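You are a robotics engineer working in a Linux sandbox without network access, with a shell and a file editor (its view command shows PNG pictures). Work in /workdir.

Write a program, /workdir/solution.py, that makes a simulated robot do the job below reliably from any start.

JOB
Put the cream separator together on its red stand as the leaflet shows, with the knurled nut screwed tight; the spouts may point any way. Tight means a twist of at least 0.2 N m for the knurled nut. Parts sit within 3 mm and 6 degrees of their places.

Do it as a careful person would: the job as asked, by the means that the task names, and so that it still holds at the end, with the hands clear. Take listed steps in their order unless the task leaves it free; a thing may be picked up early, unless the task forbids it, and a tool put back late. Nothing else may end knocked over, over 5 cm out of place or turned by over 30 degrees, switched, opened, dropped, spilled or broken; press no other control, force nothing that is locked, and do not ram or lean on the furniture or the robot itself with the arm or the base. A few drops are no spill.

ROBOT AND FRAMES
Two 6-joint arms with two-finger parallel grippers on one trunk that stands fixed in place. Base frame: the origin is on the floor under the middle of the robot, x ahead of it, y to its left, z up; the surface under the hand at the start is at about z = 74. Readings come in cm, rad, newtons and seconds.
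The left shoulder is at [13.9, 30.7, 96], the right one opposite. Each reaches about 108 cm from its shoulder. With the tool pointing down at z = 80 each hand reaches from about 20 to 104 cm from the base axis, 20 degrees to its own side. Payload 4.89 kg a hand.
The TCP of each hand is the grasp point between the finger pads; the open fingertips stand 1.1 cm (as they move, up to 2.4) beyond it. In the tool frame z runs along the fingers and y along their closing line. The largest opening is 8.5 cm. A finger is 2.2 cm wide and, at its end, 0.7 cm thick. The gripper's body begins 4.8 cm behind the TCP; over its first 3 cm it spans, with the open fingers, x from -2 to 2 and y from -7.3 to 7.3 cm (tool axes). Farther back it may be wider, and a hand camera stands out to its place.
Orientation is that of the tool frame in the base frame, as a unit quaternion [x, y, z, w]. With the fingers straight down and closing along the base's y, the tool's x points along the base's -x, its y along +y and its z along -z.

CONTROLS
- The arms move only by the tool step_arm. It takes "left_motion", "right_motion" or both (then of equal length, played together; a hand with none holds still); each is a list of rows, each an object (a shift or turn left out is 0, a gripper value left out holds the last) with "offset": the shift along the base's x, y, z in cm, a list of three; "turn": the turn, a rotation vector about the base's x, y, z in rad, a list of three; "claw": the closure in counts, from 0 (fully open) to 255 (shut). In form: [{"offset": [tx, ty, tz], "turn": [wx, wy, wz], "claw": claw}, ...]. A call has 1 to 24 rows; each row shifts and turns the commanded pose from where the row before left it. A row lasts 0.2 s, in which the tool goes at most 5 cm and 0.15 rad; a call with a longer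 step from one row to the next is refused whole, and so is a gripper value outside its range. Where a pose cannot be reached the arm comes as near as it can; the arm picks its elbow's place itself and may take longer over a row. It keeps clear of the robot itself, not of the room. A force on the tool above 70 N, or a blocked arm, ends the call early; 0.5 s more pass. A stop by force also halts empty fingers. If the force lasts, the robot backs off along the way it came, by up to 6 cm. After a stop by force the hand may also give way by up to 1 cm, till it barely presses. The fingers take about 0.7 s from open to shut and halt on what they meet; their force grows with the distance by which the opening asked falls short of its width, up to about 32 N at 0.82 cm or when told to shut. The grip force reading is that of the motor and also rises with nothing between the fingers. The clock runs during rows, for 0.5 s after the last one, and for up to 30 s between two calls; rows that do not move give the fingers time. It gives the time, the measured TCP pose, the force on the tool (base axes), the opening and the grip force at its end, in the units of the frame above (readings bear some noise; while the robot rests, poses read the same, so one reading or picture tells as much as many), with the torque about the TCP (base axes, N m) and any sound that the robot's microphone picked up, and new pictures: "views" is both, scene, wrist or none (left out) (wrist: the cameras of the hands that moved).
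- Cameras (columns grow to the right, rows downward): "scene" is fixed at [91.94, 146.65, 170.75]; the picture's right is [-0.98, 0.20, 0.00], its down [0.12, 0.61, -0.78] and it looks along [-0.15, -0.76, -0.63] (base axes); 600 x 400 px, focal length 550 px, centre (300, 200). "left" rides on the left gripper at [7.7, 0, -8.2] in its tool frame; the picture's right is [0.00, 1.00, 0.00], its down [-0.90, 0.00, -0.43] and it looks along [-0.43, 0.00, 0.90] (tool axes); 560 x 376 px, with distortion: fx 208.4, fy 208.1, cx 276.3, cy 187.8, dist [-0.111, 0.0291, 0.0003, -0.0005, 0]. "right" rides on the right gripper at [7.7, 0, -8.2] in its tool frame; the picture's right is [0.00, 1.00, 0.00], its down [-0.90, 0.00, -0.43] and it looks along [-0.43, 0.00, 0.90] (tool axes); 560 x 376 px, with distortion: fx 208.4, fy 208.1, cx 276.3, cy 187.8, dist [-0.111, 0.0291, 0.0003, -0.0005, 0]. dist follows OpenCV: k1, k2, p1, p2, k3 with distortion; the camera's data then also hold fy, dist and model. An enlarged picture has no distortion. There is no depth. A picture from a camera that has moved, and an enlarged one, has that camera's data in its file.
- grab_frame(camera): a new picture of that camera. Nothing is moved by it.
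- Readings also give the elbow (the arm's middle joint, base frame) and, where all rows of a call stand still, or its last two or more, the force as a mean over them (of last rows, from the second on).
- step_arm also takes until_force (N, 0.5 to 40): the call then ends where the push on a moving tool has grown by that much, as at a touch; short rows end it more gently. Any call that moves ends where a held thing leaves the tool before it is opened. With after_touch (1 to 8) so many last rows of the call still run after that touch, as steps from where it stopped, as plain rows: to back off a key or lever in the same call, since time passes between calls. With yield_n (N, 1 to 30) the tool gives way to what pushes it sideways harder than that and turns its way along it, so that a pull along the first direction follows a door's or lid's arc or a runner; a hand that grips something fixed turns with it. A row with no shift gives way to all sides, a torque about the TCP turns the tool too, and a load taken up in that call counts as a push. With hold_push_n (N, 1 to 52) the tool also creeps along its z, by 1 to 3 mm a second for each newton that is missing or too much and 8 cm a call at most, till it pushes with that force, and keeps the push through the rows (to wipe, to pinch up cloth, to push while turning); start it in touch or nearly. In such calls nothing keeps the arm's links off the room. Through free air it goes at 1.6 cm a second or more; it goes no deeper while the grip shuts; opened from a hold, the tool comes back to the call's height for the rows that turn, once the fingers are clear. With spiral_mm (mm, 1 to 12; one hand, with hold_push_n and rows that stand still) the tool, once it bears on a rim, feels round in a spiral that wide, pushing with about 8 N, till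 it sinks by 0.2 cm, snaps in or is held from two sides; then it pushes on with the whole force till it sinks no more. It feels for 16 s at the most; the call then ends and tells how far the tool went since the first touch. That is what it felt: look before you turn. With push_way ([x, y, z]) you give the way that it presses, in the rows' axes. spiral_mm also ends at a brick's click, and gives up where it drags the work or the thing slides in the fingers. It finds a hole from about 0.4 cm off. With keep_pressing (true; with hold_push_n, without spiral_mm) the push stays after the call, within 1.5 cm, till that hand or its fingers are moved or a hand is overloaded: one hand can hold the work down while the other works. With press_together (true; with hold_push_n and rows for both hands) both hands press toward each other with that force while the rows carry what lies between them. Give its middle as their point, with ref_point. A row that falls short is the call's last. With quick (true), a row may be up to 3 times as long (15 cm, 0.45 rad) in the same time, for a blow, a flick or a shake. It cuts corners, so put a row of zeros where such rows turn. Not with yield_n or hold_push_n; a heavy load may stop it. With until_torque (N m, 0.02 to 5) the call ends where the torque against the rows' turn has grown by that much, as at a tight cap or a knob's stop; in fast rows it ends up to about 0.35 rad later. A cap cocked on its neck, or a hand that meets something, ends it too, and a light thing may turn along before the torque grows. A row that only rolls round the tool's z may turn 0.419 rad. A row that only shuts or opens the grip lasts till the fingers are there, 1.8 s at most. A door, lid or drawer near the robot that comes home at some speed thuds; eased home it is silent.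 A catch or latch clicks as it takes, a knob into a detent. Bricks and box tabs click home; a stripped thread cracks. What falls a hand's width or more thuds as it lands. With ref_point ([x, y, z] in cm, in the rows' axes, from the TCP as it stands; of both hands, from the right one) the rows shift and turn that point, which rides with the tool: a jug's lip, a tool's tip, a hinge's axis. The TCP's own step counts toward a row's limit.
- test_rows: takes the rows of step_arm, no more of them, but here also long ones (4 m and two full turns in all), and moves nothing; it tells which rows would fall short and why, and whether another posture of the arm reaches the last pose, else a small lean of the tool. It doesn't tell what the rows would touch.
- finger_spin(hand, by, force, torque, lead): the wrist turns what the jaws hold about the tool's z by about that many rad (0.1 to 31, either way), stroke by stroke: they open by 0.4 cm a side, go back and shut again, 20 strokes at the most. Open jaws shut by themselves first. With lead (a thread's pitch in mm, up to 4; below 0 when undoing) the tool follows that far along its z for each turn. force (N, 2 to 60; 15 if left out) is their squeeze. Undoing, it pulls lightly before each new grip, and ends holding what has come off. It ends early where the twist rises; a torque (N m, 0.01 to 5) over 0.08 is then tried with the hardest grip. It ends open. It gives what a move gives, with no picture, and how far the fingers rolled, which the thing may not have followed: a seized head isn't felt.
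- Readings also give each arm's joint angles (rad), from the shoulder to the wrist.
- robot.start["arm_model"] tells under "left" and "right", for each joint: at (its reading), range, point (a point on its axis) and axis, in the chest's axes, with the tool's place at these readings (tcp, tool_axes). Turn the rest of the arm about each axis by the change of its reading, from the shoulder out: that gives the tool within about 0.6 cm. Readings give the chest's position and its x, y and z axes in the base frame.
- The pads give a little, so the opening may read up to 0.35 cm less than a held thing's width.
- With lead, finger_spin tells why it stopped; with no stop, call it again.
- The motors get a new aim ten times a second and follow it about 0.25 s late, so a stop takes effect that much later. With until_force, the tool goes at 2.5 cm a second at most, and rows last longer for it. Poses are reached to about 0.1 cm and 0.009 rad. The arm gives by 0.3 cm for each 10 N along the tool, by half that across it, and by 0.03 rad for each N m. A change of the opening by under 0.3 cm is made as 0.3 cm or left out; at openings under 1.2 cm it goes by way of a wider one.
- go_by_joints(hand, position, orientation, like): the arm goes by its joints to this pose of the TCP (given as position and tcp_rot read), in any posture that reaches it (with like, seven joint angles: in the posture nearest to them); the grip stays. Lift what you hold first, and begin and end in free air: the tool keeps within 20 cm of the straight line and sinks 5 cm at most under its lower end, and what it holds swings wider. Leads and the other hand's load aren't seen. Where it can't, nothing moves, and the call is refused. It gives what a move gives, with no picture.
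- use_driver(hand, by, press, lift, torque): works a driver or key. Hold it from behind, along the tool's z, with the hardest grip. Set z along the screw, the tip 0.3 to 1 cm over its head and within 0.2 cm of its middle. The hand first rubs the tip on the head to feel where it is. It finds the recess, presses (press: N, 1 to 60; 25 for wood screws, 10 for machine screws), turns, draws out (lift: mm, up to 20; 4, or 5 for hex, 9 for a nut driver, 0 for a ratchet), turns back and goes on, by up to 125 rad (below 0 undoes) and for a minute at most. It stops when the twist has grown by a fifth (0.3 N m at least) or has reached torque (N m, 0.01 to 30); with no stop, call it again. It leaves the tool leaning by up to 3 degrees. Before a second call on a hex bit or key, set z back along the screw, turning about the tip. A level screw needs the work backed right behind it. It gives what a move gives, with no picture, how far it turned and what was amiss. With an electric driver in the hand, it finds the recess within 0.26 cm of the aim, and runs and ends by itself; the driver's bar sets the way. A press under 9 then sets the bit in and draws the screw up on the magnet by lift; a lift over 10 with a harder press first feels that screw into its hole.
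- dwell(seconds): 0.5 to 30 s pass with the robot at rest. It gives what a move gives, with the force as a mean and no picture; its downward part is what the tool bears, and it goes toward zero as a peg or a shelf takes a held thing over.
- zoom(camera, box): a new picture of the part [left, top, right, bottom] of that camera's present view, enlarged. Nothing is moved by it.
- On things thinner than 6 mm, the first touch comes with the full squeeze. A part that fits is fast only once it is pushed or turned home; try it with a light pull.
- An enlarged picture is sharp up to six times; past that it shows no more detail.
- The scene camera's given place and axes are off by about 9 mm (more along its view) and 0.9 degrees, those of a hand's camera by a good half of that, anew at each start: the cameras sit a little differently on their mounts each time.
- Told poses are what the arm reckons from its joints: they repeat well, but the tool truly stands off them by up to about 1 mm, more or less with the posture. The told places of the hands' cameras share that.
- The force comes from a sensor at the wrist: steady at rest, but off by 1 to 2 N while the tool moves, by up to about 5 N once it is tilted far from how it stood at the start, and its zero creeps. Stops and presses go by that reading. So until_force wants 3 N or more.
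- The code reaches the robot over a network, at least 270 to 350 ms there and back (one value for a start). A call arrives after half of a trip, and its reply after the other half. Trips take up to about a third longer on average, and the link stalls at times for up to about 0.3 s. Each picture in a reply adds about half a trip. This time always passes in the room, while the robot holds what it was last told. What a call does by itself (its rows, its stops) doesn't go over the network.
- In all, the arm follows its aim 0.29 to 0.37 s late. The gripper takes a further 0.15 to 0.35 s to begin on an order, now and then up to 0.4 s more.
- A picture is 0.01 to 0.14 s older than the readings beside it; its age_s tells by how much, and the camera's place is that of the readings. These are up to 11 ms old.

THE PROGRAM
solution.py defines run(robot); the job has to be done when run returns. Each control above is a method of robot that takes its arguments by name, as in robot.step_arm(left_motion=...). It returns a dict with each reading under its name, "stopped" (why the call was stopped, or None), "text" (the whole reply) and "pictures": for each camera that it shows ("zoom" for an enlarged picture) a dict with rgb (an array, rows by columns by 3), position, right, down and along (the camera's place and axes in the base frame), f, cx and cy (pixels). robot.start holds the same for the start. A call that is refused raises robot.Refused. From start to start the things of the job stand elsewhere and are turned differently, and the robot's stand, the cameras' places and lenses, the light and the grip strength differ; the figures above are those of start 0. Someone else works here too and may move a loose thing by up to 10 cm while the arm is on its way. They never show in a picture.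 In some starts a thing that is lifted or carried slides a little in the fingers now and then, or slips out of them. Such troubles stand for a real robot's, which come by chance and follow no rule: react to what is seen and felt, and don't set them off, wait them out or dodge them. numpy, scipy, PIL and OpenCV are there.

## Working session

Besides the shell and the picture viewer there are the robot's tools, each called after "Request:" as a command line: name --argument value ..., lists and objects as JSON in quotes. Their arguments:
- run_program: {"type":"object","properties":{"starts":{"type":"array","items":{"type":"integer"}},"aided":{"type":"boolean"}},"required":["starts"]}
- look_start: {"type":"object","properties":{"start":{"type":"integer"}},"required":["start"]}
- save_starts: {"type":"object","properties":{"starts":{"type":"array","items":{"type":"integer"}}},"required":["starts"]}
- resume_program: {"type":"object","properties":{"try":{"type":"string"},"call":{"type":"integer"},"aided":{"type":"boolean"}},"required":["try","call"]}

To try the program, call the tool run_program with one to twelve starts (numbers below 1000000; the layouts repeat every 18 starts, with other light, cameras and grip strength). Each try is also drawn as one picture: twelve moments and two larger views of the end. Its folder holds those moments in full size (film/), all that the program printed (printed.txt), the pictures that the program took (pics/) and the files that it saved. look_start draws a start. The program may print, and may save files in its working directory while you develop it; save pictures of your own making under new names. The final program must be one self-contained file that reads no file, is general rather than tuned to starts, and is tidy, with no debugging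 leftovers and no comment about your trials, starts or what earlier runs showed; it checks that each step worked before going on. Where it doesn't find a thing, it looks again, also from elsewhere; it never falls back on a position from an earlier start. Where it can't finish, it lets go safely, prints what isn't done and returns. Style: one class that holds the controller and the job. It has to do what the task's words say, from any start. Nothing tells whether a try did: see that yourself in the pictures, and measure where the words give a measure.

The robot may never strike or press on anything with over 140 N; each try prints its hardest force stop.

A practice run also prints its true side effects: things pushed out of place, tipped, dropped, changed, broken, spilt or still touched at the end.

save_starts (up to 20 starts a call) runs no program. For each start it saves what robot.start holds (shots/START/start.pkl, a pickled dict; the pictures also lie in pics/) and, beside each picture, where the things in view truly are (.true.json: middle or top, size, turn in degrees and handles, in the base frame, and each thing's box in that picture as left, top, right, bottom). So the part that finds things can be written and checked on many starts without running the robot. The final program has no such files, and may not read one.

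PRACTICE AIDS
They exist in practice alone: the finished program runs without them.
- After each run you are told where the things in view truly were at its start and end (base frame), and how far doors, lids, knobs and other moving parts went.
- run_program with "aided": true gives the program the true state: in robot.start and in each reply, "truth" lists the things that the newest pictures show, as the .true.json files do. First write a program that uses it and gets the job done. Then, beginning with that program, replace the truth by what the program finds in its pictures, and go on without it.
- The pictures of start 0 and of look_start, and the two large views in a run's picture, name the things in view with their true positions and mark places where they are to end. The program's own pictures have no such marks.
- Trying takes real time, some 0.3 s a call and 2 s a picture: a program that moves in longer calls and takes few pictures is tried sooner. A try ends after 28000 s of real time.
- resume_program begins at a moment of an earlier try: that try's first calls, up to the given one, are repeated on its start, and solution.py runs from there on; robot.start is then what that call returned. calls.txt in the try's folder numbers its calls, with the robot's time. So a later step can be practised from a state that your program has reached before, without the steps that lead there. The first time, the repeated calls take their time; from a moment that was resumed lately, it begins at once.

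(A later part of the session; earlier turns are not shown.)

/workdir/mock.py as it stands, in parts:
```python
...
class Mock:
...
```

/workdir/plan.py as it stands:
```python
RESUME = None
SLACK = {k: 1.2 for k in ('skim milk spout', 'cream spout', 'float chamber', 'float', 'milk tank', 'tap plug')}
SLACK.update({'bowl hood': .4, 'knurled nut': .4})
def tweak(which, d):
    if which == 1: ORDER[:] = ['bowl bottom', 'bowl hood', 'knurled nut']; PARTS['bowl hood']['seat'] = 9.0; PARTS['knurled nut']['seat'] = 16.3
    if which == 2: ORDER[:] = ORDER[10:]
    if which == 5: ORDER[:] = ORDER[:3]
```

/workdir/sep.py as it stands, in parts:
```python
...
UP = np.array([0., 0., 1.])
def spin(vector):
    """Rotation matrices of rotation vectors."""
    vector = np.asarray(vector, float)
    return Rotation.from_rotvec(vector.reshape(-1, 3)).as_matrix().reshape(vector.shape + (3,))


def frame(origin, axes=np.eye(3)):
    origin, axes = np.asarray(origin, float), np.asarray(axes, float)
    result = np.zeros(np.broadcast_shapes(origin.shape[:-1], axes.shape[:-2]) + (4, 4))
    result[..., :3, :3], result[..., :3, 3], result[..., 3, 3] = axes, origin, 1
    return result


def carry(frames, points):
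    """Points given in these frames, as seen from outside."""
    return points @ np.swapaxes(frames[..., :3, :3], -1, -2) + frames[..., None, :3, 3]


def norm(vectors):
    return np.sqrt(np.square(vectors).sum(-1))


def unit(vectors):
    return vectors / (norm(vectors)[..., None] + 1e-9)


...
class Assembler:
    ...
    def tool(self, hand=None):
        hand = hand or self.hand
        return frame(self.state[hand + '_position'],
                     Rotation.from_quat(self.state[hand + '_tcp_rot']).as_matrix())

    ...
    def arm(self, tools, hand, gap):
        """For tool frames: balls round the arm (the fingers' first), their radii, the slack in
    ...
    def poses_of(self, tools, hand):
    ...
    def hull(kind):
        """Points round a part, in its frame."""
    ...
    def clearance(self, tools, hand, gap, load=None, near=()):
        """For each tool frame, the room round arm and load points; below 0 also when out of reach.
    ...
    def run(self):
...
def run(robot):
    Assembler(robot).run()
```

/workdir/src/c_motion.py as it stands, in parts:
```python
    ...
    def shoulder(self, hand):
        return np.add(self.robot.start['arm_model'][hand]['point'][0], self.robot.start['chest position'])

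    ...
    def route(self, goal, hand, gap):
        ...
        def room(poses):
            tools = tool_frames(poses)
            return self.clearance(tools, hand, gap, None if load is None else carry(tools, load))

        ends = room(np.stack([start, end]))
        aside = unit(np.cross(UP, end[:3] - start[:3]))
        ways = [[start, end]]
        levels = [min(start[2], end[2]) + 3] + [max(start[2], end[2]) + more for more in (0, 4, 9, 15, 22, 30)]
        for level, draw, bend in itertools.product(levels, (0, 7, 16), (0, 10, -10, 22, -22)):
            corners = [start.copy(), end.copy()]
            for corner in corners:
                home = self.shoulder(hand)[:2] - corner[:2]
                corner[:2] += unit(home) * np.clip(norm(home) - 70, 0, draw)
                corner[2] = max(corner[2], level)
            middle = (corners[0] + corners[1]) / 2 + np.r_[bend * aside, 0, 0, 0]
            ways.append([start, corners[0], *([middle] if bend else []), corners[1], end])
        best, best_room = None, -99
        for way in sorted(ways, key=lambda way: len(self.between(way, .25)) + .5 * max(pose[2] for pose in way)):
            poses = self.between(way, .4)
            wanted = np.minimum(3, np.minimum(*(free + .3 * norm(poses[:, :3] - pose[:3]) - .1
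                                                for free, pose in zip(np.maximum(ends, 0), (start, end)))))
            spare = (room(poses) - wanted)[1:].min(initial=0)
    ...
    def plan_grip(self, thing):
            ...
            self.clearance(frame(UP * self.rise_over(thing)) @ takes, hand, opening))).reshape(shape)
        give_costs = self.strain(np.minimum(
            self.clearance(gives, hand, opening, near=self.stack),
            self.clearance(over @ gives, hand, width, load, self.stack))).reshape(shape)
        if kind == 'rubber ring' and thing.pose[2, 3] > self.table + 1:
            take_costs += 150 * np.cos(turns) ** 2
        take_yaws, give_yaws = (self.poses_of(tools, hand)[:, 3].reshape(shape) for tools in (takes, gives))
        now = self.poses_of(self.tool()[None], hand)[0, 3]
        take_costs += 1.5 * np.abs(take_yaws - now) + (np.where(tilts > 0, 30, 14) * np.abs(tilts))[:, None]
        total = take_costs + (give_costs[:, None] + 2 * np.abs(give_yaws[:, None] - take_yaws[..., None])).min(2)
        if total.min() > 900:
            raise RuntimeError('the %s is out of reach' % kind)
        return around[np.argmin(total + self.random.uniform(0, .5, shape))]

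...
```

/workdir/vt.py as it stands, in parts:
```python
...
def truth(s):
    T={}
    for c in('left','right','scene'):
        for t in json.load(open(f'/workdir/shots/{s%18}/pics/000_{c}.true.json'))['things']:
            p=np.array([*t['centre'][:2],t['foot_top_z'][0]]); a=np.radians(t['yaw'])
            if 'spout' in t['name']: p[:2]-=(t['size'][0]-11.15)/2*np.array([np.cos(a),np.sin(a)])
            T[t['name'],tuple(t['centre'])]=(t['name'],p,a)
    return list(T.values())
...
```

```bash
cd /workdir; cat src/b_vision.py; cat mock.py; cat build.sh
```

```text
    # ------------------------------------------------------------------ pictures

    def tool(self, hand=None):
        hand = hand or self.hand
        return frame(self.state[hand + '_position'],
                     Rotation.from_quat(self.state[hand + '_tcp_rot']).as_matrix())

    def gap(self, hand=None):
        return self.state[(hand or self.hand) + '_finger_gap']

    def view_of(self, picture, camera):
        """A picture with its camera's data and the boxes of the fingers that hide part of it."""
        boxes = []
        if camera != 'scene':
            half = self.gap(camera) / 2
            tip = fingertip(2 * half)
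            for side in (1, -1):
                for x, inner, outer, back, end in ((1.25, half - .12, half + 1, 4, -.15),
                                                   (1.55, half - .12, half + 2.2, 7, 2.9),
                                                   (2.1, 0, half + 4, 11, 4.9)):
                    boxes.append((self.tool(camera), (-x, side * inner, tip - back), (x, side * outer, tip - end)))
        axes = np.array([picture['right'], picture['down'], picture['along']]).T
        return SimpleNamespace(rgb=picture['rgb'], place=frame(picture['position'], axes), camera=camera,
                               focal=np.array([picture['f'], picture.get('fy', picture['f'])]),
                               centre=np.array([picture['cx'], picture['cy']]),
                               dist=picture.get('dist', (0, 0)), boxes=boxes, fields={})

    def eye(self, view):
        """The frame of a view's camera, corrected for how the working hand's camera truly sits."""
        if view.camera != self.hand:
            return view.place
        return view.place @ frame(self.mount_error[:3], spin(self.mount_error[3:]))

    def project(self, view, points):
        eye = self.eye(view)
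        local = (points - eye[:3, 3]) @ eye[:3, :3]
        flat = local[..., :2] / np.maximum(local[..., 2:], .01)
        square = np.minimum(np.square(flat).sum(-1, keepdims=True), 9)
        return view.centre + view.focal * flat * (1 + view.dist[0] * square + view.dist[1] * square ** 2)

    def zoom(self, box):
        reply = self.robot.zoom(camera=self.hand, box=[int(round(edge)) for edge in box])
        return self.view_of(reply['pictures']['zoom'], self.hand)

    def wide_view(self):
        return self.view_of(self.robot.grab_frame(camera=self.hand)['pictures'][self.hand], self.hand)

    def close_view(self, kind, pose, margin=1.):
        """An enlarged picture of the place where a part is thought to be."""
        lens = self.view_of(self.robot.start['pictures'][self.hand], self.hand)
        start = frame(self.robot.start[self.hand + '_position'],
                      Rotation.from_quat(self.robot.start[self.hand + '_tcp_rot']).as_matrix())
        lens.place = self.tool() @ np.linalg.inv(start) @ lens.place
        angles = np.arange(12) * np.pi / 6
        points = np.vstack([circle(r + margin, z, angles) for r, z in PARTS[kind]['outline']])
        size = np.array(lens.rgb.shape[1::-1])
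        pixels = np.clip(self.project(lens, carry(pose, points)), 0, size)
        half = size * max(np.max(np.ptp(pixels, axis=0) / size), 1 / 6) / 2
        middle = np.clip((pixels.min(0) + pixels.max(0)) / 2, half, size - half)
        return self.zoom([*(middle - half), *(middle + half)])

    @staticmethod
    def edge_field(rgb, blur):
        """Per pixel, the gradient's doubled direction and its energy, scaled so that faint edges have 1."""
        image = cv2.GaussianBlur(np.sqrt(rgb.astype(np.float32) + 8), (0, 0), blur)
        dx, dy = (cv2.Sobel(image, -1, *order) * (.6 * blur) for order in ((1, 0), (0, 1)))
        xx, yy, xy = (cv2.transform(product, np.ones((1, 3))) for product in (dx * dx, dy * dy, dx * dy))
        return np.dstack([xx - yy, 2 * xy, xx + yy])

    def edges_at(self, view, pixels, normals, blur):
        """How well edges at these pixels agree with these normals (-1 to 1), and how strong they are."""
        if blur not in view.fields:
            view.fields[blur] = self.edge_field(view.rgb, blur)
        spots = np.clip(pixels, -9, 9999).astype(np.float32)
        values = cv2.remap(view.fields[blur], spots, None, cv2.INTER_LINEAR)
        x, y = normals[..., 0], normals[..., 1]
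        across = values[..., 0] * (x * x - y * y) + values[..., 1] * 2 * x * y
        return across / (values[..., 2] + 1), across + values[..., 2]

    @staticmethod
    def section(kind):
        """A part's section as a mask of 50 pixels per cm, a little shrunk."""
        mask = np.zeros((600, 600), np.uint8)
        cv2.fillPoly(mask, [np.int32(np.round(np.array(PARTS[kind]['outline']) * 50))], 1)
        return cv2.erode(mask, np.ones((5, 5), np.uint8)) > 0

    def in_sight(self, view, points, bodies=()):
        """Which points lie in the picture, hidden by neither fingers, leaflet nor these (kind, frame)."""
        pixels = self.project(view, points)
        seen = ((pixels > 3) & (pixels < np.array(view.rgb.shape[1::-1]) - 4)).all(-1)
        eye = self.eye(view)[None, :3, 3]
        boxes = list(view.boxes)
        if self.leaflet is not None:
            sheet = self.leaflet @ frame([0, 0, 0], spin([-np.arctan2(*LEAFLET[1:]), 0, 0]))
            boxes.append((sheet, (-LEAFLET[0], 0, 0), (LEAFLET[0], 1, np.hypot(*LEAFLET[1:]))))
        for place, *corners in boxes:
            back = np.linalg.inv(place)
            origin = carry(back, eye)
            reach = (np.array(corners)[:, None] - origin) / (carry(back, points) - origin + 1e-9)
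            enter, leave = reach.min(0).max(-1), reach.max(0).min(-1)
            seen &= (enter > leave) | (enter > 1) | (leave < 0)
        for kind, place in bodies:
            back = np.linalg.inv(place)
            local, origin = carry(back, points)[:, None], carry(back, eye)[0]
            levels = np.arange(.05, extent(kind)[1], .1)
            share = (levels - local[..., 2]) / (origin[2] - local[..., 2])
            radii = norm(local[..., :2] + share[..., None] * (origin[:2] - local[..., :2]))
            solid = self.sections[kind][np.int32(levels * 50), np.int32(np.minimum(radii * 50, 599))]
            seen &= ~(solid & (share > 0)).any(1)
        return seen

    def normals(self, view, points, tangents):
        along = unit(self.project(view, points + .01 * tangents) - self.project(view, points))
        return along[..., ::-1] * (1, -1)

    def contour(self, kind, pose, view, others=()):
        """The points of a part's rims and side lines that a view sees (in its frame), and their normals."""
        points, tangents = [], []
        for radius, height in PARTS[kind]['rims']:
            angles = np.linspace(0, 2 * np.pi, int(40 * np.sqrt(radius)), endpoint=False)
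            points.append(circle(radius, height, angles))
            tangents.append(circle(1, 0, angles + np.pi / 2))
        x, y, _ = carry(np.linalg.inv(pose), self.eye(view)[None, :3, 3])[0]
        outline = PARTS[kind]['outline']
        for (radius, low), (next_radius, high) in zip(outline, outline[1:]):
            if radius == next_radius < .8 * np.hypot(x, y) and high - low > 1:
                for side in (1, -1):
                    angle = np.arctan2(y, x) + side * np.arccos(radius / np.hypot(x, y))
                    points.append(circle(radius, np.arange(low + .2, high - .1, .3), angle))
                    tangents.append(np.tile(UP, (len(points[-1]), 1)))
        points, tangents = np.vstack(points), np.vstack(tangents)
        seen = self.in_sight(view, carry(pose, points), [(kind, pose), *others])
        return points[seen], self.normals(view, carry(pose, points[seen]), tangents[seen] @ pose[:3, :3].T)

    def match(self, kind, pose, view, width, others=()):
        """Contour points, the edge pixels found within this many pixels of them, and their normals."""
        points, normals = self.contour(kind, pose, view, others)
        if len(points) == 0:
            return points, normals, normals
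        steps = np.arange(-width, width + .01, .25)
        line = self.project(view, carry(pose, points))[:, None] + normals[:, None] * steps[:, None]
        agreement, strength = self.edges_at(view, line, normals[:, None], 1.)
        peak = np.zeros(strength.shape, bool)
        peak[:, 1:-1] = (strength[:, 1:-1] >= strength[:, :-2]) & (strength[:, 1:-1] > strength[:, 2:])
        worth = peak * (agreement > .3) * np.abs(strength) ** .25 * np.exp(-(steps / width) ** 2)
        found = worth.max(1) > 0
        return points[found], line[np.arange(len(line)), worth.argmax(1)][found], normals[found]

    def misfit(self, pose, views, matches):
        """Distances in pixels between contour and edges, softened for outliers and weighed as 25 readings."""
        misses = np.concatenate([((self.project(view, carry(pose, points)) - pixels) * normals).sum(-1)
                                 for view, (points, pixels, normals) in zip(views, matches)]) / .6
        return np.sign(misses) * np.sqrt(np.log1p(misses ** 2) * 25 * len(views) / max(len(misses), 50))

    def fit(self, kind, pose, views, spread, axes=None, others=(), tries=2500):
        """The frame that lays a part's contour on the edges in these views, and how well (0 to 1).

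        spread gives the likely shifts and turns from pose, along and about the given axes.
        """
        spread = np.array(spread) + 1e-4
        axes = frame(pose[:3, 3] + UP * extent(kind)[1] / 2) if axes is None else axes
        inner = np.linalg.inv(axes) @ pose

        def moved(change):
            change = change * spread
            return axes @ frame(change[..., :3], spin(change[..., 3:])) @ inner

        def scores(poses, blur, thin):
            total, count = np.zeros(len(poses)), 0
            for view in views:
                points, normals = (array[::thin] for array in self.contour(kind, poses[0], view, others))
                if len(points):
                    total += self.edges_at(view, self.project(view, carry(poses, points)), normals, blur)[0].sum(1)
                    count += len(points)
            return total / max(count, 60 / thin)

        best = np.zeros((1, 6))
        for scale, blur, count in ((1, 3., tries), (.3, 2., tries // 2), (.1, 1., tries // 3)):
            noise = self.random.normal(size=(count, 6)) * self.random.choice([.4, 1, 1.6], (count, 1))
            changes = np.vstack([best, best[self.random.integers(len(best), size=count)] + scale * noise])
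            worth = scores(moved(changes), blur, 2) - .015 * norm(changes)
            best = changes[np.argsort(-worth)[:10]]
        change = best[0]
        for width in (4, 2.5, 2):
            matches = [self.match(kind, moved(change), view, width, others) for view in views]
            change = least_squares(lambda x: np.r_[self.misfit(moved(x), views, matches), x], change,
                                   max_nfev=12).x
        return moved(change), scores(moved(change[None]), 1., 1)[0]

    # ------------------------------------------------------------------ finding things

    def from_above(self, view, middle, step, cells):
        """A view redrawn on a level square round a point, rows along y, and where it is valid."""
        def grid(count):
            line = (np.arange(count) + .5 - count / 2) * step * cells / count
            return middle + np.stack(np.broadcast_arrays(line[None], line[:, None], 0), -1)
        coarse = grid(cells // 4)
        pixels = np.clip(self.project(view, coarse), -99, 9999).astype(np.float32)
        image = cv2.remap(view.rgb, cv2.resize(pixels, (cells, cells)), None, cv2.INTER_CUBIC)
        valid = np.uint8(self.in_sight(view, coarse.reshape(-1, 3)).reshape(coarse.shape[:2]))
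        valid = cv2.erode(valid, np.ones((3, 3), np.uint8), borderValue=0)
        return image, cv2.resize(np.float32(valid), (cells, cells))

    def spot_stand(self, views):
        """Where the views show a red disc of the stand's size and height, and how clearly."""
        middle, step, cells = np.array([70, 0, self.table + 7.5]), .5, 320
        distance = np.hypot(*np.mgrid[-22:23, -22:23]) * step
        disc, ring = distance < 5.6, (distance > 8) & (distance < 11)
        total = 0
        for view in views:
            image, valid = self.from_above(view, middle, step, cells)
            red, green, blue = np.moveaxis(np.float32(image), -1, 0)
            mask = valid * ((red + 4 > 2.1 * (green + 4)) & (red > 1.5 * blue) & (red > 40))
            total = total + cv2.filter2D(mask, -1, disc / disc.sum() - .5 * ring / ring.sum())
        cell = np.array(np.unravel_index(total.argmax(), total.shape))[::-1]
        return np.r_[middle[:2] + (cell + .5 - cells / 2) * step, self.table], total.max()

    def calibrate(self, views):
        """Fits the hand camera's seat and the stand's place together to several views of the stand."""
        stand = self.stack[0]
        poses = [self.fit('stand', stand.pose, [view], (1, 1, .5, 0, 0, 0)) for view in views]
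        good = [(view, pose) for view, (pose, quality) in zip(views, poses) if quality > .4]
        if len(good) < 3:
            return False
        views, poses = zip(*good)
        guess = np.r_[np.zeros(6), stand.pose[:2, 3], TABLE]
        spread = np.r_[.4, .4, .4, .01, .01, .01, 9, 9, .05]
        change = np.zeros(9)

        def apply(x):
            values = guess + x * spread
            self.mount_error, stand.pose, self.table = values[:6], frame(values[6:]), values[8]

        def residuals(x):
            apply(x)
            return np.r_[self.misfit(stand.pose, views, matches), x]

        centres = [self.project(view, carry(pose, circle(5, 8.8, np.arange(4) * np.pi / 2))) for view, pose in good]

        def rough(x):
            apply(x)
            marks = carry(stand.pose, circle(5, 8.8, np.arange(4) * np.pi / 2))
            return np.r_[np.ravel([self.project(view, marks) - pixels for view, pixels in zip(views, centres)]), x]

        change = least_squares(rough, change, loss='soft_l1').x
        for width in (4, 2.5, 2):
            apply(change)
            matches = [self.match('stand', stand.pose, view, width) for view in views]
            change = least_squares(residuals, change, max_nfev=20).x
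        apply(change)
        return self.fit('stand', stand.pose, views, np.zeros(6), tries=9)[1] > .4

    def find_leaflet(self, views):
        """Finds the leaflet by its four edges. Its frame lies in the middle of its lower edge, y backward."""
        half, back, high = LEAFLET
        corners = np.array([(-half, 0, 0), (half, 0, 0), (half, back, high), (-half, back, high), (-half, 0, 0)])
        shares = (np.arange(14)[:, None, None] + .5) / 14
        points = (corners[:-1] + shares * np.diff(corners, axis=0)).reshape(-1, 3)
        tangents = np.tile(unit(np.diff(corners, axis=0)), (14, 1))

        def frames(guesses):
            return self.stack[0].pose @ turned(guesses[:, 0]) @ frame(np.c_[guesses[:, 1:], np.zeros(len(guesses))])

        guesses = np.array(list(itertools.product(np.arange(0, 2 * np.pi, .07), np.arange(-12, 13, 3.),
                                                  np.arange(8, 21, 1.5))))
        for blur, scale, keep in ((3., 1, 60), (2., .5, 30), (2., .25, 10), (1., .12, 5), (1., 0, 1)):
            places = frames(guesses)
            spots, ways = carry(places, points), tangents @ np.swapaxes(places[:, :3, :3], 1, 2)
            worth = sum(self.edges_at(view, self.project(view, spots), self.normals(view, spots, ways),
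                                      blur)[0].mean(1) for view in views)
            best = np.repeat(guesses[np.argsort(-worth)[:keep]], 1500 // keep, 0)
            guesses = best + scale * self.random.normal(size=best.shape) * (.04, 2, 1)
        self.leaflet = frames(guesses[:1])[0]
        return worth.max()

    def candidates(self, views, wanted):
        """Likely (score, kind, foot) for each wanted (kind, rest height), by voting for circles."""
        step, cells = .16, 800
        middle = np.r_[self.stack[0].pose[:2, 3], self.table + 3]
        waves = np.fft.fftfreq(cells)[None] + 1j * np.fft.fftfreq(cells)[:, None]
        rings = np.int32(np.abs(waves[:, :cells // 2 + 1]) * 4000 + .5)
        votes = {want: np.zeros((cells, cells), np.float32) for want in wanted}
        weights = {want: np.full((cells, cells), .6, np.float32) for want in wanted}
        for view in views:
            image, valid = self.from_above(view, middle, step, cells)
            field = self.edge_field(image, 1.)
            field = field[..., :2] / (field[..., 2:] + 1) * valid[..., None]
            twist = np.exp(2j * np.angle(waves[:, :cells // 2 + 1]))
            spectrum = np.fft.rfft2(field[..., 0]) * twist.real + np.fft.rfft2(field[..., 1]) * twist.imag
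            eye = self.eye(view)[:3, 3] - middle
            nadir = eye[:2] / step + cells / 2 - .5
            for kind, rest in wanted:
                rims = [rim for rim in PARTS[kind]['rims'] if rim[1] > 0] + PARTS[kind].get('cues', [])
                for radius, height in rims:
                    scale = eye[2] / (eye[2] - (rest + height - 3))
                    size = radius * scale / step
                    kernel = -jv(2, np.arange(3000) / 4000 * 2 * np.pi * size)
                    vote = np.float32(np.fft.irfft2(spectrum * kernel[rings]))
                    cover = cv2.blur(valid, (int(2 * size) | 1,) * 2)
                    share = np.sqrt(radius) / np.sqrt([r for r, _ in rims]).sum()
                    shift = np.c_[np.eye(2) / scale, nadir * (1 - 1 / scale)]
                    votes[kind, rest] += share * cv2.warpAffine(vote, shift, (cells, cells))
                    weights[kind, rest] += share * cv2.warpAffine(cover, shift, (cells, cells))
        found = []
        for kind, rest in wanted:
            worth = np.float32(votes[kind, rest] / weights[kind, rest])
            for _ in range(ORDER.count(kind) + 4):
                _, score, _, cell = cv2.minMaxLoc(worth)
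                cv2.circle(worth, cell, 12, 0, -1)
                place = middle[:2] + (np.array(cell) + .5 - cells / 2) * step
                found.append((score, kind, np.r_[place, self.table + rest]))
        return sorted(found, key=lambda entry: -entry[0])

    def colours(self, view, points, bodies=()):
        """The logarithmic colours, as in TINTS, at points of a view; not a number where it can't see."""
        pixels = np.float32(np.clip(self.project(view, points), -9, 9999))
        red, green, blue = np.log(cv2.remap(view.rgb, pixels[None], None, cv2.INTER_LINEAR)[0] + 8.).T
        return np.where(self.in_sight(view, points, bodies)[:, None], np.c_[red - green, blue - green, green], np.nan)

    def tint_match(self, kind, pose, views):
        """From 0 to 1, how well the colour at a place suits a kind of part."""
        radius, height, tint = TINTS[kind]
        angles = np.arange(24) * np.pi / 12
        around = np.r_[pose[:2, 3], self.table] + circle(extent(kind)[0] + 2, 0, angles)
        found = []
        for view in views:
            own, ground = (self.colours(view, points, [(kind, pose)])
                           for points in (carry(pose, circle(radius, height, angles)), around))
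            if min(np.isfinite(own).sum(), np.isfinite(ground).sum()) > 15:
                found.append(np.nanmedian(own, 0) - np.nanmedian(ground, 0))
        if not found:
            return .5
        return np.exp(-.5 * np.square((np.mean(found, 0) - tint) / (.2, .33, .65)).sum())

    def with_heading(self, kind, pose, views):
        """The part's frame with its x along a spout's pipe, or along the rails that bear the ring."""
        if 'pipe' in PARTS[kind]:
            height, length = PARTS[kind]['pipe']
            angles = np.arange(72) * np.pi / 36
            points = carry(pose, circle(np.linspace(6.5, length - .5, 6), height, angles[:, None]).reshape(-1, 3))
            worth = 0
            for view in views:
                hue = self.colours(view, points, [(kind, pose)])[:, :2] @ TINTS[kind][2][:2]
                if np.isfinite(hue).any():
                    worth = worth + np.nan_to_num(np.clip(hue - np.nanmedian(hue), 0, .3)).reshape(72, -1).sum(1)
            return pose @ turned(angles[np.argmax(worth)])
        if kind == 'rubber ring':
            inside = np.hypot(*np.mgrid[:64, :64] - 31.5) < 28
            total = np.zeros(2)
            for view in views:
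                image, valid = self.from_above(view, pose[:3, 3], .1, 64)
                field = self.edge_field(image, 1.5)
                total += (field[..., :2] / (field[..., 2:] + 3) * valid[..., None])[inside].sum(0)
            return frame(pose[:3, 3]) @ turned(np.arctan2(total[1], total[0]) / 2 + np.pi / 2)
        return pose

    def crowded(self, kind, foot):
        """Whether a part here would overlap the leaflet or a thing that is known."""
        along, behind, _ = carry(np.linalg.inv(self.leaflet), foot[None])[0]
        return (abs(along) < LEAFLET[0] and 0 < behind < 25) or any(
            norm(thing.pose[:2, 3] - foot[:2]) < .85 * (extent(kind)[0] + extent(thing.kind)[0])
            for thing in self.stack[:1] + self.waiting)

    def missing(self):
        """The kinds of the parts that are neither fitted nor known to be waiting somewhere."""
        kinds = ORDER[len(self.stack) - 1:]
        for thing in self.waiting:
            kinds.remove(thing.kind)
        return kinds

    def recognise(self, views, fallen=False):
        """Adds the missing parts that these views show to the waiting ones."""
        wanted = [(kind, rest) for kind in dict.fromkeys(self.missing())
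                  for rest in {PARTS[kind]['rest'], 0 if fallen else PARTS[kind]['rest']}]
        scored = []
        for vote, kind, foot in self.candidates(views, wanted):
            near = sorted((view for view in views if self.in_sight(view, foot[None] + UP * extent(kind)[1])[0]),
                          key=lambda view: norm(self.eye(view)[:2, 3] - foot[:2]) / view.focal[0])[:3]
            if vote > .2 and near and not self.crowded(kind, foot):
                pose, quality = self.fit(kind, frame(foot), near, (.15, .15, 0, 0, 0, 0), tries=30)
                scored.append((quality * (.3 + .7 * self.tint_match(kind, pose, near)), kind, pose, near))
        for score, kind, pose, near in sorted(scored, key=lambda entry: -entry[0]):
            if score > .4 and kind in self.missing() and not self.crowded(kind, pose[:3, 3]):
                self.waiting.append(SimpleNamespace(kind=kind, pose=self.with_heading(kind, pose, near), score=score))
"""kinematic stand-in for planner debugging: vision answers from truth"""
from vt import *
class Refused(Exception): pass
class Mock:
    Refused=Refused
    def __init__(s,n):
        s.start=pickle.load(open(f'shots/{n}/start.pkl','rb')); s.st={k:v for k,v in s.start.items()}; s.t=0; s.A=None; s.calls=0; s.minroom=[]
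    def step_arm(s,until_force=None,until_torque=None,**k):
        (h,rows),=k.items(); h=h.split('_')[0]; A=s.A; assert 0<len(rows)<=24; s.st=dict(s.st); s.st['stopped']=None; s.t+=.9; s.calls+=1
        T=frame(s.st[h+'_position'],Rotation.from_quat(s.st[h+'_tcp_rot']).as_matrix())
        for r in rows:
            o,w=np.array(r.get('offset',[0,0,0])),np.array(r.get('turn',[0,0,0.]))
            assert norm(o)<=5 and (norm(w)<=.15 or (norm(o)==0 and norm(w)<.419)),r
            T=frame(T[:3,3]+o,spin(w)@T[:3,:3]); s.t+=max(.2,norm(o)/2.5 if until_force else 0)
            if A.arm(T[None],h,0)[2][0]<-1: print('   UNREACH',h,T[:3,3],A.arm(T[None],h,0)[2])
            if 'claw' in r:
                s.st[h+'_finger_gap']=max(8.5*(1-r['claw']/255),s.width if r['claw']==255 and len(rows)==1 else 0); s.t+=1 if len(r)==1 else 0
            if until_force and A.held and (T@A.held.grip)[2,3]<A.seat_of(A.held.kind)[2,3]+(.85 if 'nut' in A.held.kind else 0): s.st['stopped']='force'; break
            if until_torque:
                s.rolled+=norm(w)
                if s.rolled>33: s.st['stopped']='torque'; s.st[h+'_torque']=[0,0,.4]; break
        s.st[h+'_position']=T[:3,3]; s.st[h+'_tcp_rot']=Rotation.from_matrix(T[:3,:3]).as_quat(); return s.st
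    def zoom(s,camera,box): s.t+=.6; return {'pictures':{'zoom':s.start['pictures'][camera]}}
    def grab_frame(s,camera): s.t+=.6; return s.start
class M(Assembler):
    def spot_stand(s,v): return np.array([72.55,-26.1,74] if s.B else [69.65,32.95,74]),2
    def find_leaflet(s,v): s.leaflet=frame([72+s.j,-41.8,74])@turned(3.125) if s.B else frame([82+s.j*.7,23.3+s.j*.7,74])@turned(-2.356)
    def calibrate(s,v): return True
    def recognise(s,v,fallen=False):
        s.waiting=[NS(kind=k,pose=frame(p)@turned(a-(1.57 if 'ring' in k else 0))) for k,p,a in s.T]
    def fit(s,kind,pose,*a,**k): return pose,.9
    def tint_match(s,*a): return 1
    def with_heading(s,k,p,v): return p
    def take(s,t): s.robot.width=PARTS[t.kind]['grip'][3]; super().take(t); q=s.poses_of(s.tool()[None],s.hand)[0]; s.note.append(f"{t.kind[:8]} y{q[3]:.1f} t{-q[5]:.1f} r{s.clearance(frame(-3*UP)@s.tool()[None],s.hand,2,near=s.waiting[:0]+[t])[0]:.1f}")
    def hold_hood(s,t):
        s.robot.width=7.2; super().hold_hood(t); s.robot.width=2.95; s.robot.rolled=0; q=s.poses_of(s.tool(s.helper)[None],s.helper)[0]; s.note.append(f"HOLD y{q[3]:.2f} t{-q[5]:.1f} r{s.clearance(s.tool(s.helper)[None],s.helper,8,near=s.stack)[0]:.1f}")
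    def roll_rows(s,a,st):
        if a>0 and not s.note[-1].startswith('str'): s.note.append(f'stroke {a:.1f}')
        return super().roll_rows(a,st)
if __name__=='__main__':
  for n in map(int,sys.argv[1:]):
    r=Mock(n); A=M(r); r.A=A; A.B=n in(3,4,7); A.T=truth(n); A.note=[]; A.j=(n%3-1)*2; t0=time.time(); r.width=0
    if len(A.T)!=16: print(n,'truth has',len(A.T),'missing',set(ORDER)-{t[0] for t in A.T})
    A.run(); print(n,f't={r.t:.0f} calls={r.calls} cpu={time.time()-t0:.0f}','|'.join(A.note))
#!/bin/sh
cd /workdir; cat src/*.py > sep.py
if [ "$1" = final ]; then cp sep.py solution.py; else cat sep.py dev.py > solution.py; fi
python3 -m py_compile solution.py
```

```bash
cd /workdir; cat > t10.py <<'E'
from mock import *
class M2(M):
    def route(s,goal,hand,gap):
        try: return super().route(goal,hand,gap)
        except RuntimeError:
            st,en=s.poses_of(np.stack([s.tool(hand),goal]),hand); print('start',st,'end',en, 'held', s.held.kind, (s.tool()@s.held.grip)[:3,3], np.degrees(np.arctan2(*(s.tool()@s.held.grip)[1::-1,0])))
            print('leaflet',s.leaflet[:3,3]); 
            load=carry(s.held.grip,s.hull(s.held.kind))
            for d in ([0,0,0],[0,0,3],[0,0,8],[-5,0,0],[-5,0,3],[-10,0,3],[0,-5,0],[0,5,0],[-7,-7,3],[-7,7,3]):
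                T=(frame(np.array(d,float))@s.tool())[None]; print(d,s.clearance(T,hand,gap),s.clearance(T,hand,gap,carry(T,load)),s.arm(T,hand,gap)[2])
            raise SystemExit
n=int(sys.argv[1]); np.set_printoptions(precision=2,suppress=True)
r=Mock(n); A=M2(r); r.A=A; A.B=n in(3,4,7); A.T=truth(n); A.note=[]; A.j=(n%3-1)*2; r.width=0
print([(k,np.round(p,1).tolist(),round(np.degrees(a))) for k,p,a in A.T if 'spout' in k or 'tank' in k])
A.run(); print('|'.join(A.note))
E
python3 t10.py 2
```

```text
[('skim milk spout', [111.6, 44.5, 74.0], -116), ('cream spout', [86.3, 40.2, 74.0], 45), ('milk tank', [91.2, 67.5, 74.0], -136)]
start [107.87  48.29  85.23  -2.55   0.     0.8 ] end [ 65.06  35.67 102.53  -2.29   0.     0.8 ] held skim milk spout [111.6   44.47  77.  ] -116.00000000000001
leaflet [83.4 24.7 74. ]
[0, 0, 0] [4.29] [0.73] [1.47]
[0, 0, 3] [4.99] [0.73] [1.43]
[0, 0, 8] [6.42] [0.73] [1.13]
[-5, 0, 0] [4.42] [-2.8] [3.]
[-5, 0, 3] [5.59] [-2.17] [3.]
[-10, 0, 3] [4.1] [0.96] [2.87]
[0, -5, 0] [-0.2] [-2.8] [1.23]
[0, 5, 0] [9.] [3.] [1.42]
[-7, -7, 3] [1.92] [-5.38] [4.34]
[-7, 7, 3] [6.67] [3.8] [1.62]
```

```bash
cd /workdir; python3 - <<'E'
import re
p='src/c_motion.py'; s=open(p).read()
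s=s.replace("""        for level, draw, bend in itertools.product(levels, (0, 7, 16), (0, 10, -10, 22, -22)):
            corners = [start.copy(), end.copy()]
            for corner in corners:
                home = self.shoulder(hand)[:2] - corner[:2]
                corner[:2] += unit(home) * np.clip(norm(home) - 70, 0, draw)
""","""        draws = [(0, 0), *itertools.product((7, 16), (0, .8, -.8))]
        for level, (draw, veer), bend in itertools.product(levels, draws, (0, 10, -10, 22, -22)):
            corners = [start.copy(), end.copy()]
            for corner in corners:
                home = self.shoulder(hand)[:2] - corner[:2]
                corner[:2] += spin(veer * UP)[:2, :2] @ unit(home) * np.clip(norm(home) - 70, 0, draw)
""")
s=s.replace("""        take_costs += 1.5 * np.abs(take_yaws - now) + (np.where(tilts > 0, 30, 14) * np.abs(tilts))[:, None]
""","""        leaning = np.where(tilts > 0, 30, 14) * np.abs(tilts) + (0 if radius else 30) * (tilts != 0)
        take_costs += 1.5 * np.abs(take_yaws - now) + leaning[:, None]
""")
open(p,'w').write(s)
E
for n in 0 1 2 5 6 8; do python3 mock.py $n > tmp/m$n.txt 2>&1 & done; wait; cat tmp/m{0,1,2,5,6,8}.txt; nproc
```

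```text
The separator is put together.
0 t=518 calls=149 cpu=36 bowl bot y-0.7 t-0.0 r6.8|rubber r y0.8 t-0.8 r1.6|skimming y0.0 t-0.0 r3.9|skimming y0.3 t-0.0 r4.2|skimming y0.0 t-0.0 r3.8|skimming y0.3 t-0.0 r4.3|skimming y-0.3 t-0.0 r4.2|necked d y-0.3 t-0.0 r5.6|bowl hoo y0.0 t-0.0 r3.2|knurled  y0.5 t-0.0 r4.2|HOLD y0.00 t1.2 r1.1|stroke 5.9|skim mil y-2.4 t-0.8 r6.1|cream sp y-2.7 t-0.0 r3.3|float ch y-2.5 t-0.0 r4.3|float y-2.0 t-0.0 r1.4|milk tan y-1.8 t-0.0 r14.6|tap plug y-1.9 t-0.0 r9.6
The separator is put together.
1 t=521 calls=149 cpu=34 bowl bot y-0.7 t-0.0 r7.7|rubber r y1.2 t-0.8 r2.6|skimming y1.7 t-0.0 r3.8|skimming y1.4 t-0.0 r4.3|skimming y1.7 t-0.0 r3.9|skimming y1.4 t-0.0 r4.2|skimming y2.0 t-0.0 r4.1|necked d y2.0 t-0.0 r5.8|bowl hoo y1.0 t-0.0 r4.0|knurled  y1.2 t-0.0 r6.6|HOLD y0.00 t1.2 r2.0|stroke 5.9|skim mil y-2.5 t-0.8 r4.5|cream sp y-2.6 t-0.0 r4.1|float ch y-2.4 t-0.0 r3.6|float y-2.0 t-0.0 r0.9|milk tan y-1.8 t-0.0 r14.6|tap plug y-1.7 t-0.0 r8.5
Trying again: there is no clear way for the left hand
Trying again: there is no clear way for the left hand
Trying again: there is no clear way for the left hand
Trying again: there is no clear way for the left hand
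Trying again: there is no clear way for the left hand
Trying again: there is no clear way for the left hand
Trying again: there is no clear way for the left hand
Not finished: the skim milk spout could not be fitted. Not fitted: skim milk spout, cream spout, float chamber, float, milk tank, tap plug.
2 t=395 calls=112 cpu=42 bowl bot y-0.7 t-0.0 r6.9|rubber r y-2.4 t-0.8 r4.5|skimming y-0.1 t-0.0 r3.9|skimming y0.2 t-0.0 r4.2|skimming y-0.1 t-0.0 r3.8|skimming y0.2 t-0.0 r4.2|skimming y-0.3 t-0.0 r4.3|necked d y-0.3 t-0.0 r5.7|bowl hoo y-0.3 t-0.0 r4.2|knurled  y-0.3 t-0.0 r6.1|HOLD y0.00 t1.2 r2.0|stroke 5.9|skim mil y-2.5 t-0.8 r3.6
The separator is put together.
5 t=527 calls=149 cpu=28 bowl bot y-1.1 t-0.0 r7.7|rubber r y0.9 t-0.8 r3.1|skimming y1.6 t-0.0 r3.9|skimming y1.4 t-0.0 r4.2|skimming y1.6 t-0.0 r3.9|skimming y1.4 t-0.0 r4.2|skimming y1.9 t-0.0 r4.1|necked d y1.9 t-0.0 r5.7|bowl hoo y0.2 t-0.0 r2.0|knurled  y0.2 t-0.0 r7.1|HOLD y0.00 t1.2 r2.0|stroke 5.9|skim mil y-2.4 t-0.6 r2.1|cream sp y-1.8 t-0.0 r3.3|float ch y-1.9 t-0.0 r8.2|float y-1.8 t-0.0 r3.9|milk tan y-1.8 t-0.0 r14.6|tap plug y-1.8 t-0.0 r9.1
Trying again: there is no clear way for the left hand
Trying again: there is no clear way for the left hand
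Trying again: there is no clear way for the left hand
Trying again: there is no clear way for the left hand
Trying again: there is no clear way for the left hand
Trying again: there is no clear way for the left hand
Trying again: there is no clear way for the left hand
Not finished: the rubber ring could not be fitted. Not fitted: rubber ring, skimming disc, skimming disc, skimming disc, skimming disc, skimming disc, necked disc, bowl hood, knurled nut, skim milk spout, cream spout, float chamber, float, milk tank, tap plug.
6 t=64 calls=21 cpu=38 bowl bot y-0.8 t-0.0 r9.6|rubber r y-1.6 t-0.8 r2.1
The separator is put together.
8 t=520 calls=149 cpu=34 bowl bot y-0.8 t-0.0 r7.4|rubber r y1.0 t-0.8 r1.4|skimming y1.6 t-0.0 r3.9|skimming y1.3 t-0.0 r4.2|skimming y1.6 t-0.0 r3.9|skimming y1.3 t-0.0 r4.3|skimming y1.8 t-0.0 r4.2|necked d y1.8 t-0.0 r5.7|bowl hoo y2.8 t-0.0 r3.8|knurled  y2.2 t-0.0 r9.5|HOLD y-0.00 t1.2 r2.0|stroke 5.9|skim mil y-2.6 t-0.8 r4.9|cream sp y-2.4 t-0.0 r3.9|float ch y-2.2 t-0.0 r8.5|float y-1.3 t0.4 r0.7|milk tan y-1.1 t0.0 r14.2|tap plug y-1.1 t-0.0 r8.5
2
```

```bash
cd /workdir; sed -i 's/if which == 2: ORDER/if which == 8: ORDER/' plan.py; ./build.sh
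```

```text
(no output)
```

Request:
run_program --starts '[0,1,8,5]' --aided true

```text
start 0: the program ran to its end; ended at 749 s after 332 calls; force stops 0; side effects: none; picture: runs/010_start0/film.png
truly, at the start (base frame, cm): bowl bottom middle [57.4, 40.1, 78.6], turned -145.0 degrees; rubber ring middle [61.5, 5.4, 76.1], turned -134.0 degrees; skimming disc middle [42.2, 26.6, 77.5], turned -135.0 degrees; skimming disc middle [36.2, 20.6, 77.5], turned -135.0 degrees; skimming disc middle [30.2, 14.5, 77.5], turned -135.0 degrees; skimming disc middle [48.2, 20.7, 77.5], turned -135.0 degrees; skimming disc middle [42.2, 14.6, 77.5], turned -135.0 degrees; necked disc middle [36.3, 8.6, 78.2], turned -135.0 degrees; bowl hood middle [62.9, 21.2, 77.6], turned -120.0 degrees; skim milk spout middle [108.9, 44.1, 77.5], turned -140.0 degrees; cream spout middle [85.5, 40.4, 75.6], turned 42.0 degrees; float chamber middle [77.0, 56.8, 76.3], turned -142.0 degrees; float middle [66.0, 44.8, 75.4], turned -146.0 degrees; milk tank middle [90.5, 67.5, 77.9], turned -135.0 degrees; tap plug middle [49.9, 0.2, 79.5], turned -109.0 degrees; knurled nut middle [59.0, -7.2, 74.6], turned -169.0 degrees
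truly, at the end (base frame, cm): skim milk spout middle [66.8, 32.4, 85.6], turned -171.0 degrees; cream spout middle [71.6, 34.3, 90.1], turned 40.0 degrees; float chamber middle [69.7, 32.8, 93.4], turned -127.0 degrees; float middle [69.7, 32.8, 94.0], turned -146.0 degrees; milk tank middle [69.7, 32.8, 99.0], turned -133.0 degrees; tap plug middle [49.9, 0.2, 79.5], turned -109.0 degrees; separator leaflet middle [90.1, 17.9, 87.3], turned -136.0 degrees; ring rest middle [61.5, 5.4, 75.0], turned -134.0 degrees; drying board middle [39.2, 17.6, 76.5], turned -135.0 degrees; plug stand middle [49.9, 0.2, 75.4], turned -109.0 degrees
Trying again: the milk tank is out of reach
Trying again: the milk tank is out of reach
Trying again: the milk tank is out of reach
Trying again: the milk tank is out of reach
Trying again: the milk tank is out of reach
Trying again: the milk tank is out of reach
Not finished: the milk tank could not be fitted. Not fitted: milk tank, tap plug.

start 1: the program ran to its end; ended at 346 s after 129 calls; force stops 0; side effects: none; picture: runs/010_start1/film.png
truly, at the start (base frame, cm): bowl bottom middle [54.4, 38.6, 78.6], turned -129.0 degrees; rubber ring middle [62.0, 2.9, 76.1], turned -128.0 degrees; skimming disc middle [41.3, 22.7, 77.5], turned -127.0 degrees; skimming disc middle [36.1, 15.9, 77.5], turned -127.0 degrees; skimming disc middle [31.0, 9.1, 77.5], turned -127.0 degrees; skimming disc middle [48.0, 17.5, 77.5], turned -127.0 degrees; skimming disc middle [42.9, 10.8, 77.5], turned -127.0 degrees; necked disc middle [37.7, 4.0, 78.2], turned -127.0 degrees; bowl hood middle [59.3, 27.3, 77.6], turned -137.0 degrees; skim milk spout middle [109.8, 44.3, 77.5], turned -156.0 degrees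; cream spout middle [87.6, 45.2, 75.6], turned 45.0 degrees; float chamber middle [74.0, 53.7, 76.3], turned -120.0 degrees; float middle [65.7, 43.9, 75.4], turned -132.0 degrees; milk tank middle [91.7, 67.3, 77.9], turned -135.0 degrees; tap plug middle [54.5, -3.7, 79.5], turned -99.0 degrees; knurled nut middle [63.7, -13.8, 74.6], turned -97.0 degrees
truly, at the end (base frame, cm): bowl bottom middle [69.6, 32.9, 87.1], turned -171.0 degrees; rubber ring middle [62.0, 2.9, 76.1], turned -128.0 degrees; skimming disc middle [41.3, 22.7, 77.5], turned -127.0 degrees; skimming disc middle [36.1, 15.9, 77.5], turned -127.0 degrees; skimming disc middle [31.0, 9.1, 77.5], turned -127.0 degrees; skimming disc middle [48.0, 17.5, 77.5], turned -127.0 degrees; skimming disc middle [42.9, 10.8, 77.5], turned -127.0 degrees; necked disc middle [37.7, 4.0, 78.2], turned -127.0 degrees; bowl hood middle [69.7, 32.8, 86.5], turned -139.0 degrees; skim milk spout middle [109.8, 44.3, 77.5], turned -156.0 degrees; cream spout middle [87.6, 45.2, 75.6], turned 45.0 degrees; float chamber middle [74.0, 53.7, 76.3], turned -120.0 degrees; float middle [65.7, 43.9, 75.4], turned -132.0 degrees; milk tank middle [91.7, 67.3, 77.9], turned -135.0 degrees; tap plug middle [54.5, -3.7, 79.5], turned -99.0 degrees; knurled nut middle [69.6, 32.9, 90.7], turned -137.0 degrees
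The separator is put together.

start 8: the program ran to its end; ended at 132 s after 71 calls; force stops 0; side effects: sep milk spout is still touched; picture: runs/010_start8/film.png
truly, at the start (base frame, cm): bowl bottom middle [50.4, 30.8, 78.6], turned -118.0 degrees; rubber ring middle [59.0, 5.6, 76.1], turned -122.0 degrees; skimming disc middle [44.0, 21.2, 77.5], turned -135.0 degrees; skimming disc middle [37.9, 15.3, 77.5], turned -135.0 degrees; skimming disc middle [31.8, 9.3, 77.5], turned -135.0 degrees; skimming disc middle [49.9, 15.2, 77.5], turned -135.0 degrees; skimming disc middle [43.9, 9.2, 77.5], turned -135.0 degrees; necked disc middle [37.8, 3.3, 78.2], turned -135.0 degrees; bowl hood middle [61.7, 22.2, 77.6], turned -124.0 degrees; skim milk spout middle [111.0, 48.1, 77.5], turned -135.0 degrees; cream spout middle [87.6, 45.2, 75.6], turned 45.0 degrees; float chamber middle [75.1, 52.9, 76.3], turned -126.0 degrees; float middle [65.8, 41.9, 75.4], turned -118.0 degrees; milk tank middle [93.3, 65.1, 77.9], turned -138.0 degrees; tap plug middle [49.8, 0.4, 79.5], turned -121.0 degrees; knurled nut middle [61.6, -13.6, 74.6], turned -99.0 degrees
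truly, at the end (base frame, cm): bowl bottom middle [50.4, 30.8, 78.6], turned -118.0 degrees; rubber ring middle [59.0, 5.6, 76.1], turned -122.0 degrees; skimming disc middle [44.0, 21.2, 77.5], turned -135.0 degrees; skimming disc middle [37.9, 15.3, 77.5], turned -135.0 degrees; skimming disc middle [31.8, 9.3, 77.5], turned -135.0 degrees; skimming disc middle [49.9, 15.2, 77.5], turned -135.0 degrees; skimming disc middle [43.9, 9.2, 77.5], turned -135.0 degrees; necked disc middle [37.8, 3.3, 78.2], turned -135.0 degrees; bowl hood middle [61.7, 22.2, 77.6], turned -124.0 degrees; skim milk spout middle [103.0, 40.3, 81.6], turned -149.0 degrees; cream spout middle [87.6, 45.2, 75.6], turned 45.0 degrees; float chamber middle [75.1, 52.9, 76.3], turned -126.0 degrees; float middle [65.8, 41.9, 75.4], turned -118.0 degrees; milk tank middle [93.3, 65.1, 77.9], turned -138.0 degrees; tap plug middle [49.8, 0.4, 79.5], turned -121.0 degrees; knurled nut middle [61.6, -13.6, 74.6], turned -99.0 degrees
Trying again: the skim milk spout slipped from the fingers
Trying again: there is no clear way for the left hand
Trying again: there is no clear way for the left hand
Trying again: there is no clear way for the left hand
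Trying again: there is no clear way for the left hand
Trying again: there is no clear way for the left hand
Trying again: there is no clear way for the left hand
Not finished: the skim milk spout could not be fitted. Not fitted: skim milk spout, cream spout, float chamber, float, milk tank, tap plug.

start 5: the program ran to its end; ended at 121 s after 59 calls; force stops 0; side effects: none; picture: runs/010_start5/film.png
truly, at the start (base frame, cm): bowl bottom middle [52.8, 32.1, 78.6], turned -108.0 degrees; rubber ring middle [60.4, 2.0, 76.1], turned -130.0 degrees; skimming disc middle [41.7, 21.2, 77.5], turned -131.0 degrees; skimming disc middle [36.1, 14.8, 77.5], turned -131.0 degrees; skimming disc middle [30.6, 8.3, 77.5], turned -131.0 degrees; skimming disc middle [48.1, 15.7, 77.5], turned -131.0 degrees; skimming disc middle [42.6, 9.2, 77.5], turned -131.0 degrees; necked disc middle [37.0, 2.8, 78.2], turned -131.0 degrees; bowl hood middle [64.0, 22.3, 77.6], turned -141.0 degrees; skim milk spout middle [106.4, 53.1, 77.5], turned -136.0 degrees; cream spout middle [84.7, 40.0, 75.6], turned 49.0 degrees; float chamber middle [77.2, 55.5, 76.3], turned -139.0 degrees; float middle [57.5, 42.8, 75.4], turned -118.0 degrees; milk tank middle [92.3, 66.1, 77.9], turned -133.0 degrees; tap plug middle [50.3, -3.6, 79.5], turned -104.0 degrees; knurled nut middle [61.5, -14.5, 74.6], turned -141.0 degrees
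truly, at the end (base frame, cm): bowl bottom middle [69.7, 32.9, 87.1], turned -93.0 degrees; rubber ring middle [69.6, 32.9, 83.0], turned -129.0 degrees; skimming disc middle [41.7, 21.2, 77.5], turned -131.0 degrees; skimming disc middle [36.1, 14.8, 77.5], turned -131.0 degrees; skimming disc middle [30.6, 8.3, 77.5], turned -131.0 degrees; skimming disc middle [48.1, 15.7, 77.5], turned -131.0 degrees; skimming disc middle [42.6, 9.2, 77.5], turned -131.0 degrees; necked disc middle [37.0, 2.8, 78.2], turned -131.0 degrees; bowl hood middle [64.0, 22.3, 77.6], turned -141.0 degrees; skim milk spout middle [106.4, 53.1, 77.5], turned -136.0 degrees; cream spout middle [84.7, 40.0, 75.6], turned 49.0 degrees; float chamber middle [77.2, 55.5, 76.3], turned -139.0 degrees; float middle [57.5, 42.8, 75.4], turned -118.0 degrees; milk tank middle [92.3, 66.1, 77.9], turned -133.0 degrees; tap plug middle [50.3, -3.6, 79.5], turned -104.0 degrees; knurled nut middle [61.5, -14.5, 74.6], turned -141.0 degrees
Trying again: the rubber ring is out of reach
Trying again: the rubber ring is out of reach
Trying again: the rubber ring is out of reach
Trying again: the rubber ring is out of reach
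Trying again: the rubber ring is out of reach
Trying again: the rubber ring is out of reach
Not finished: the rubber ring could not be fitted. Not fitted: rubber ring, skimming disc.
```

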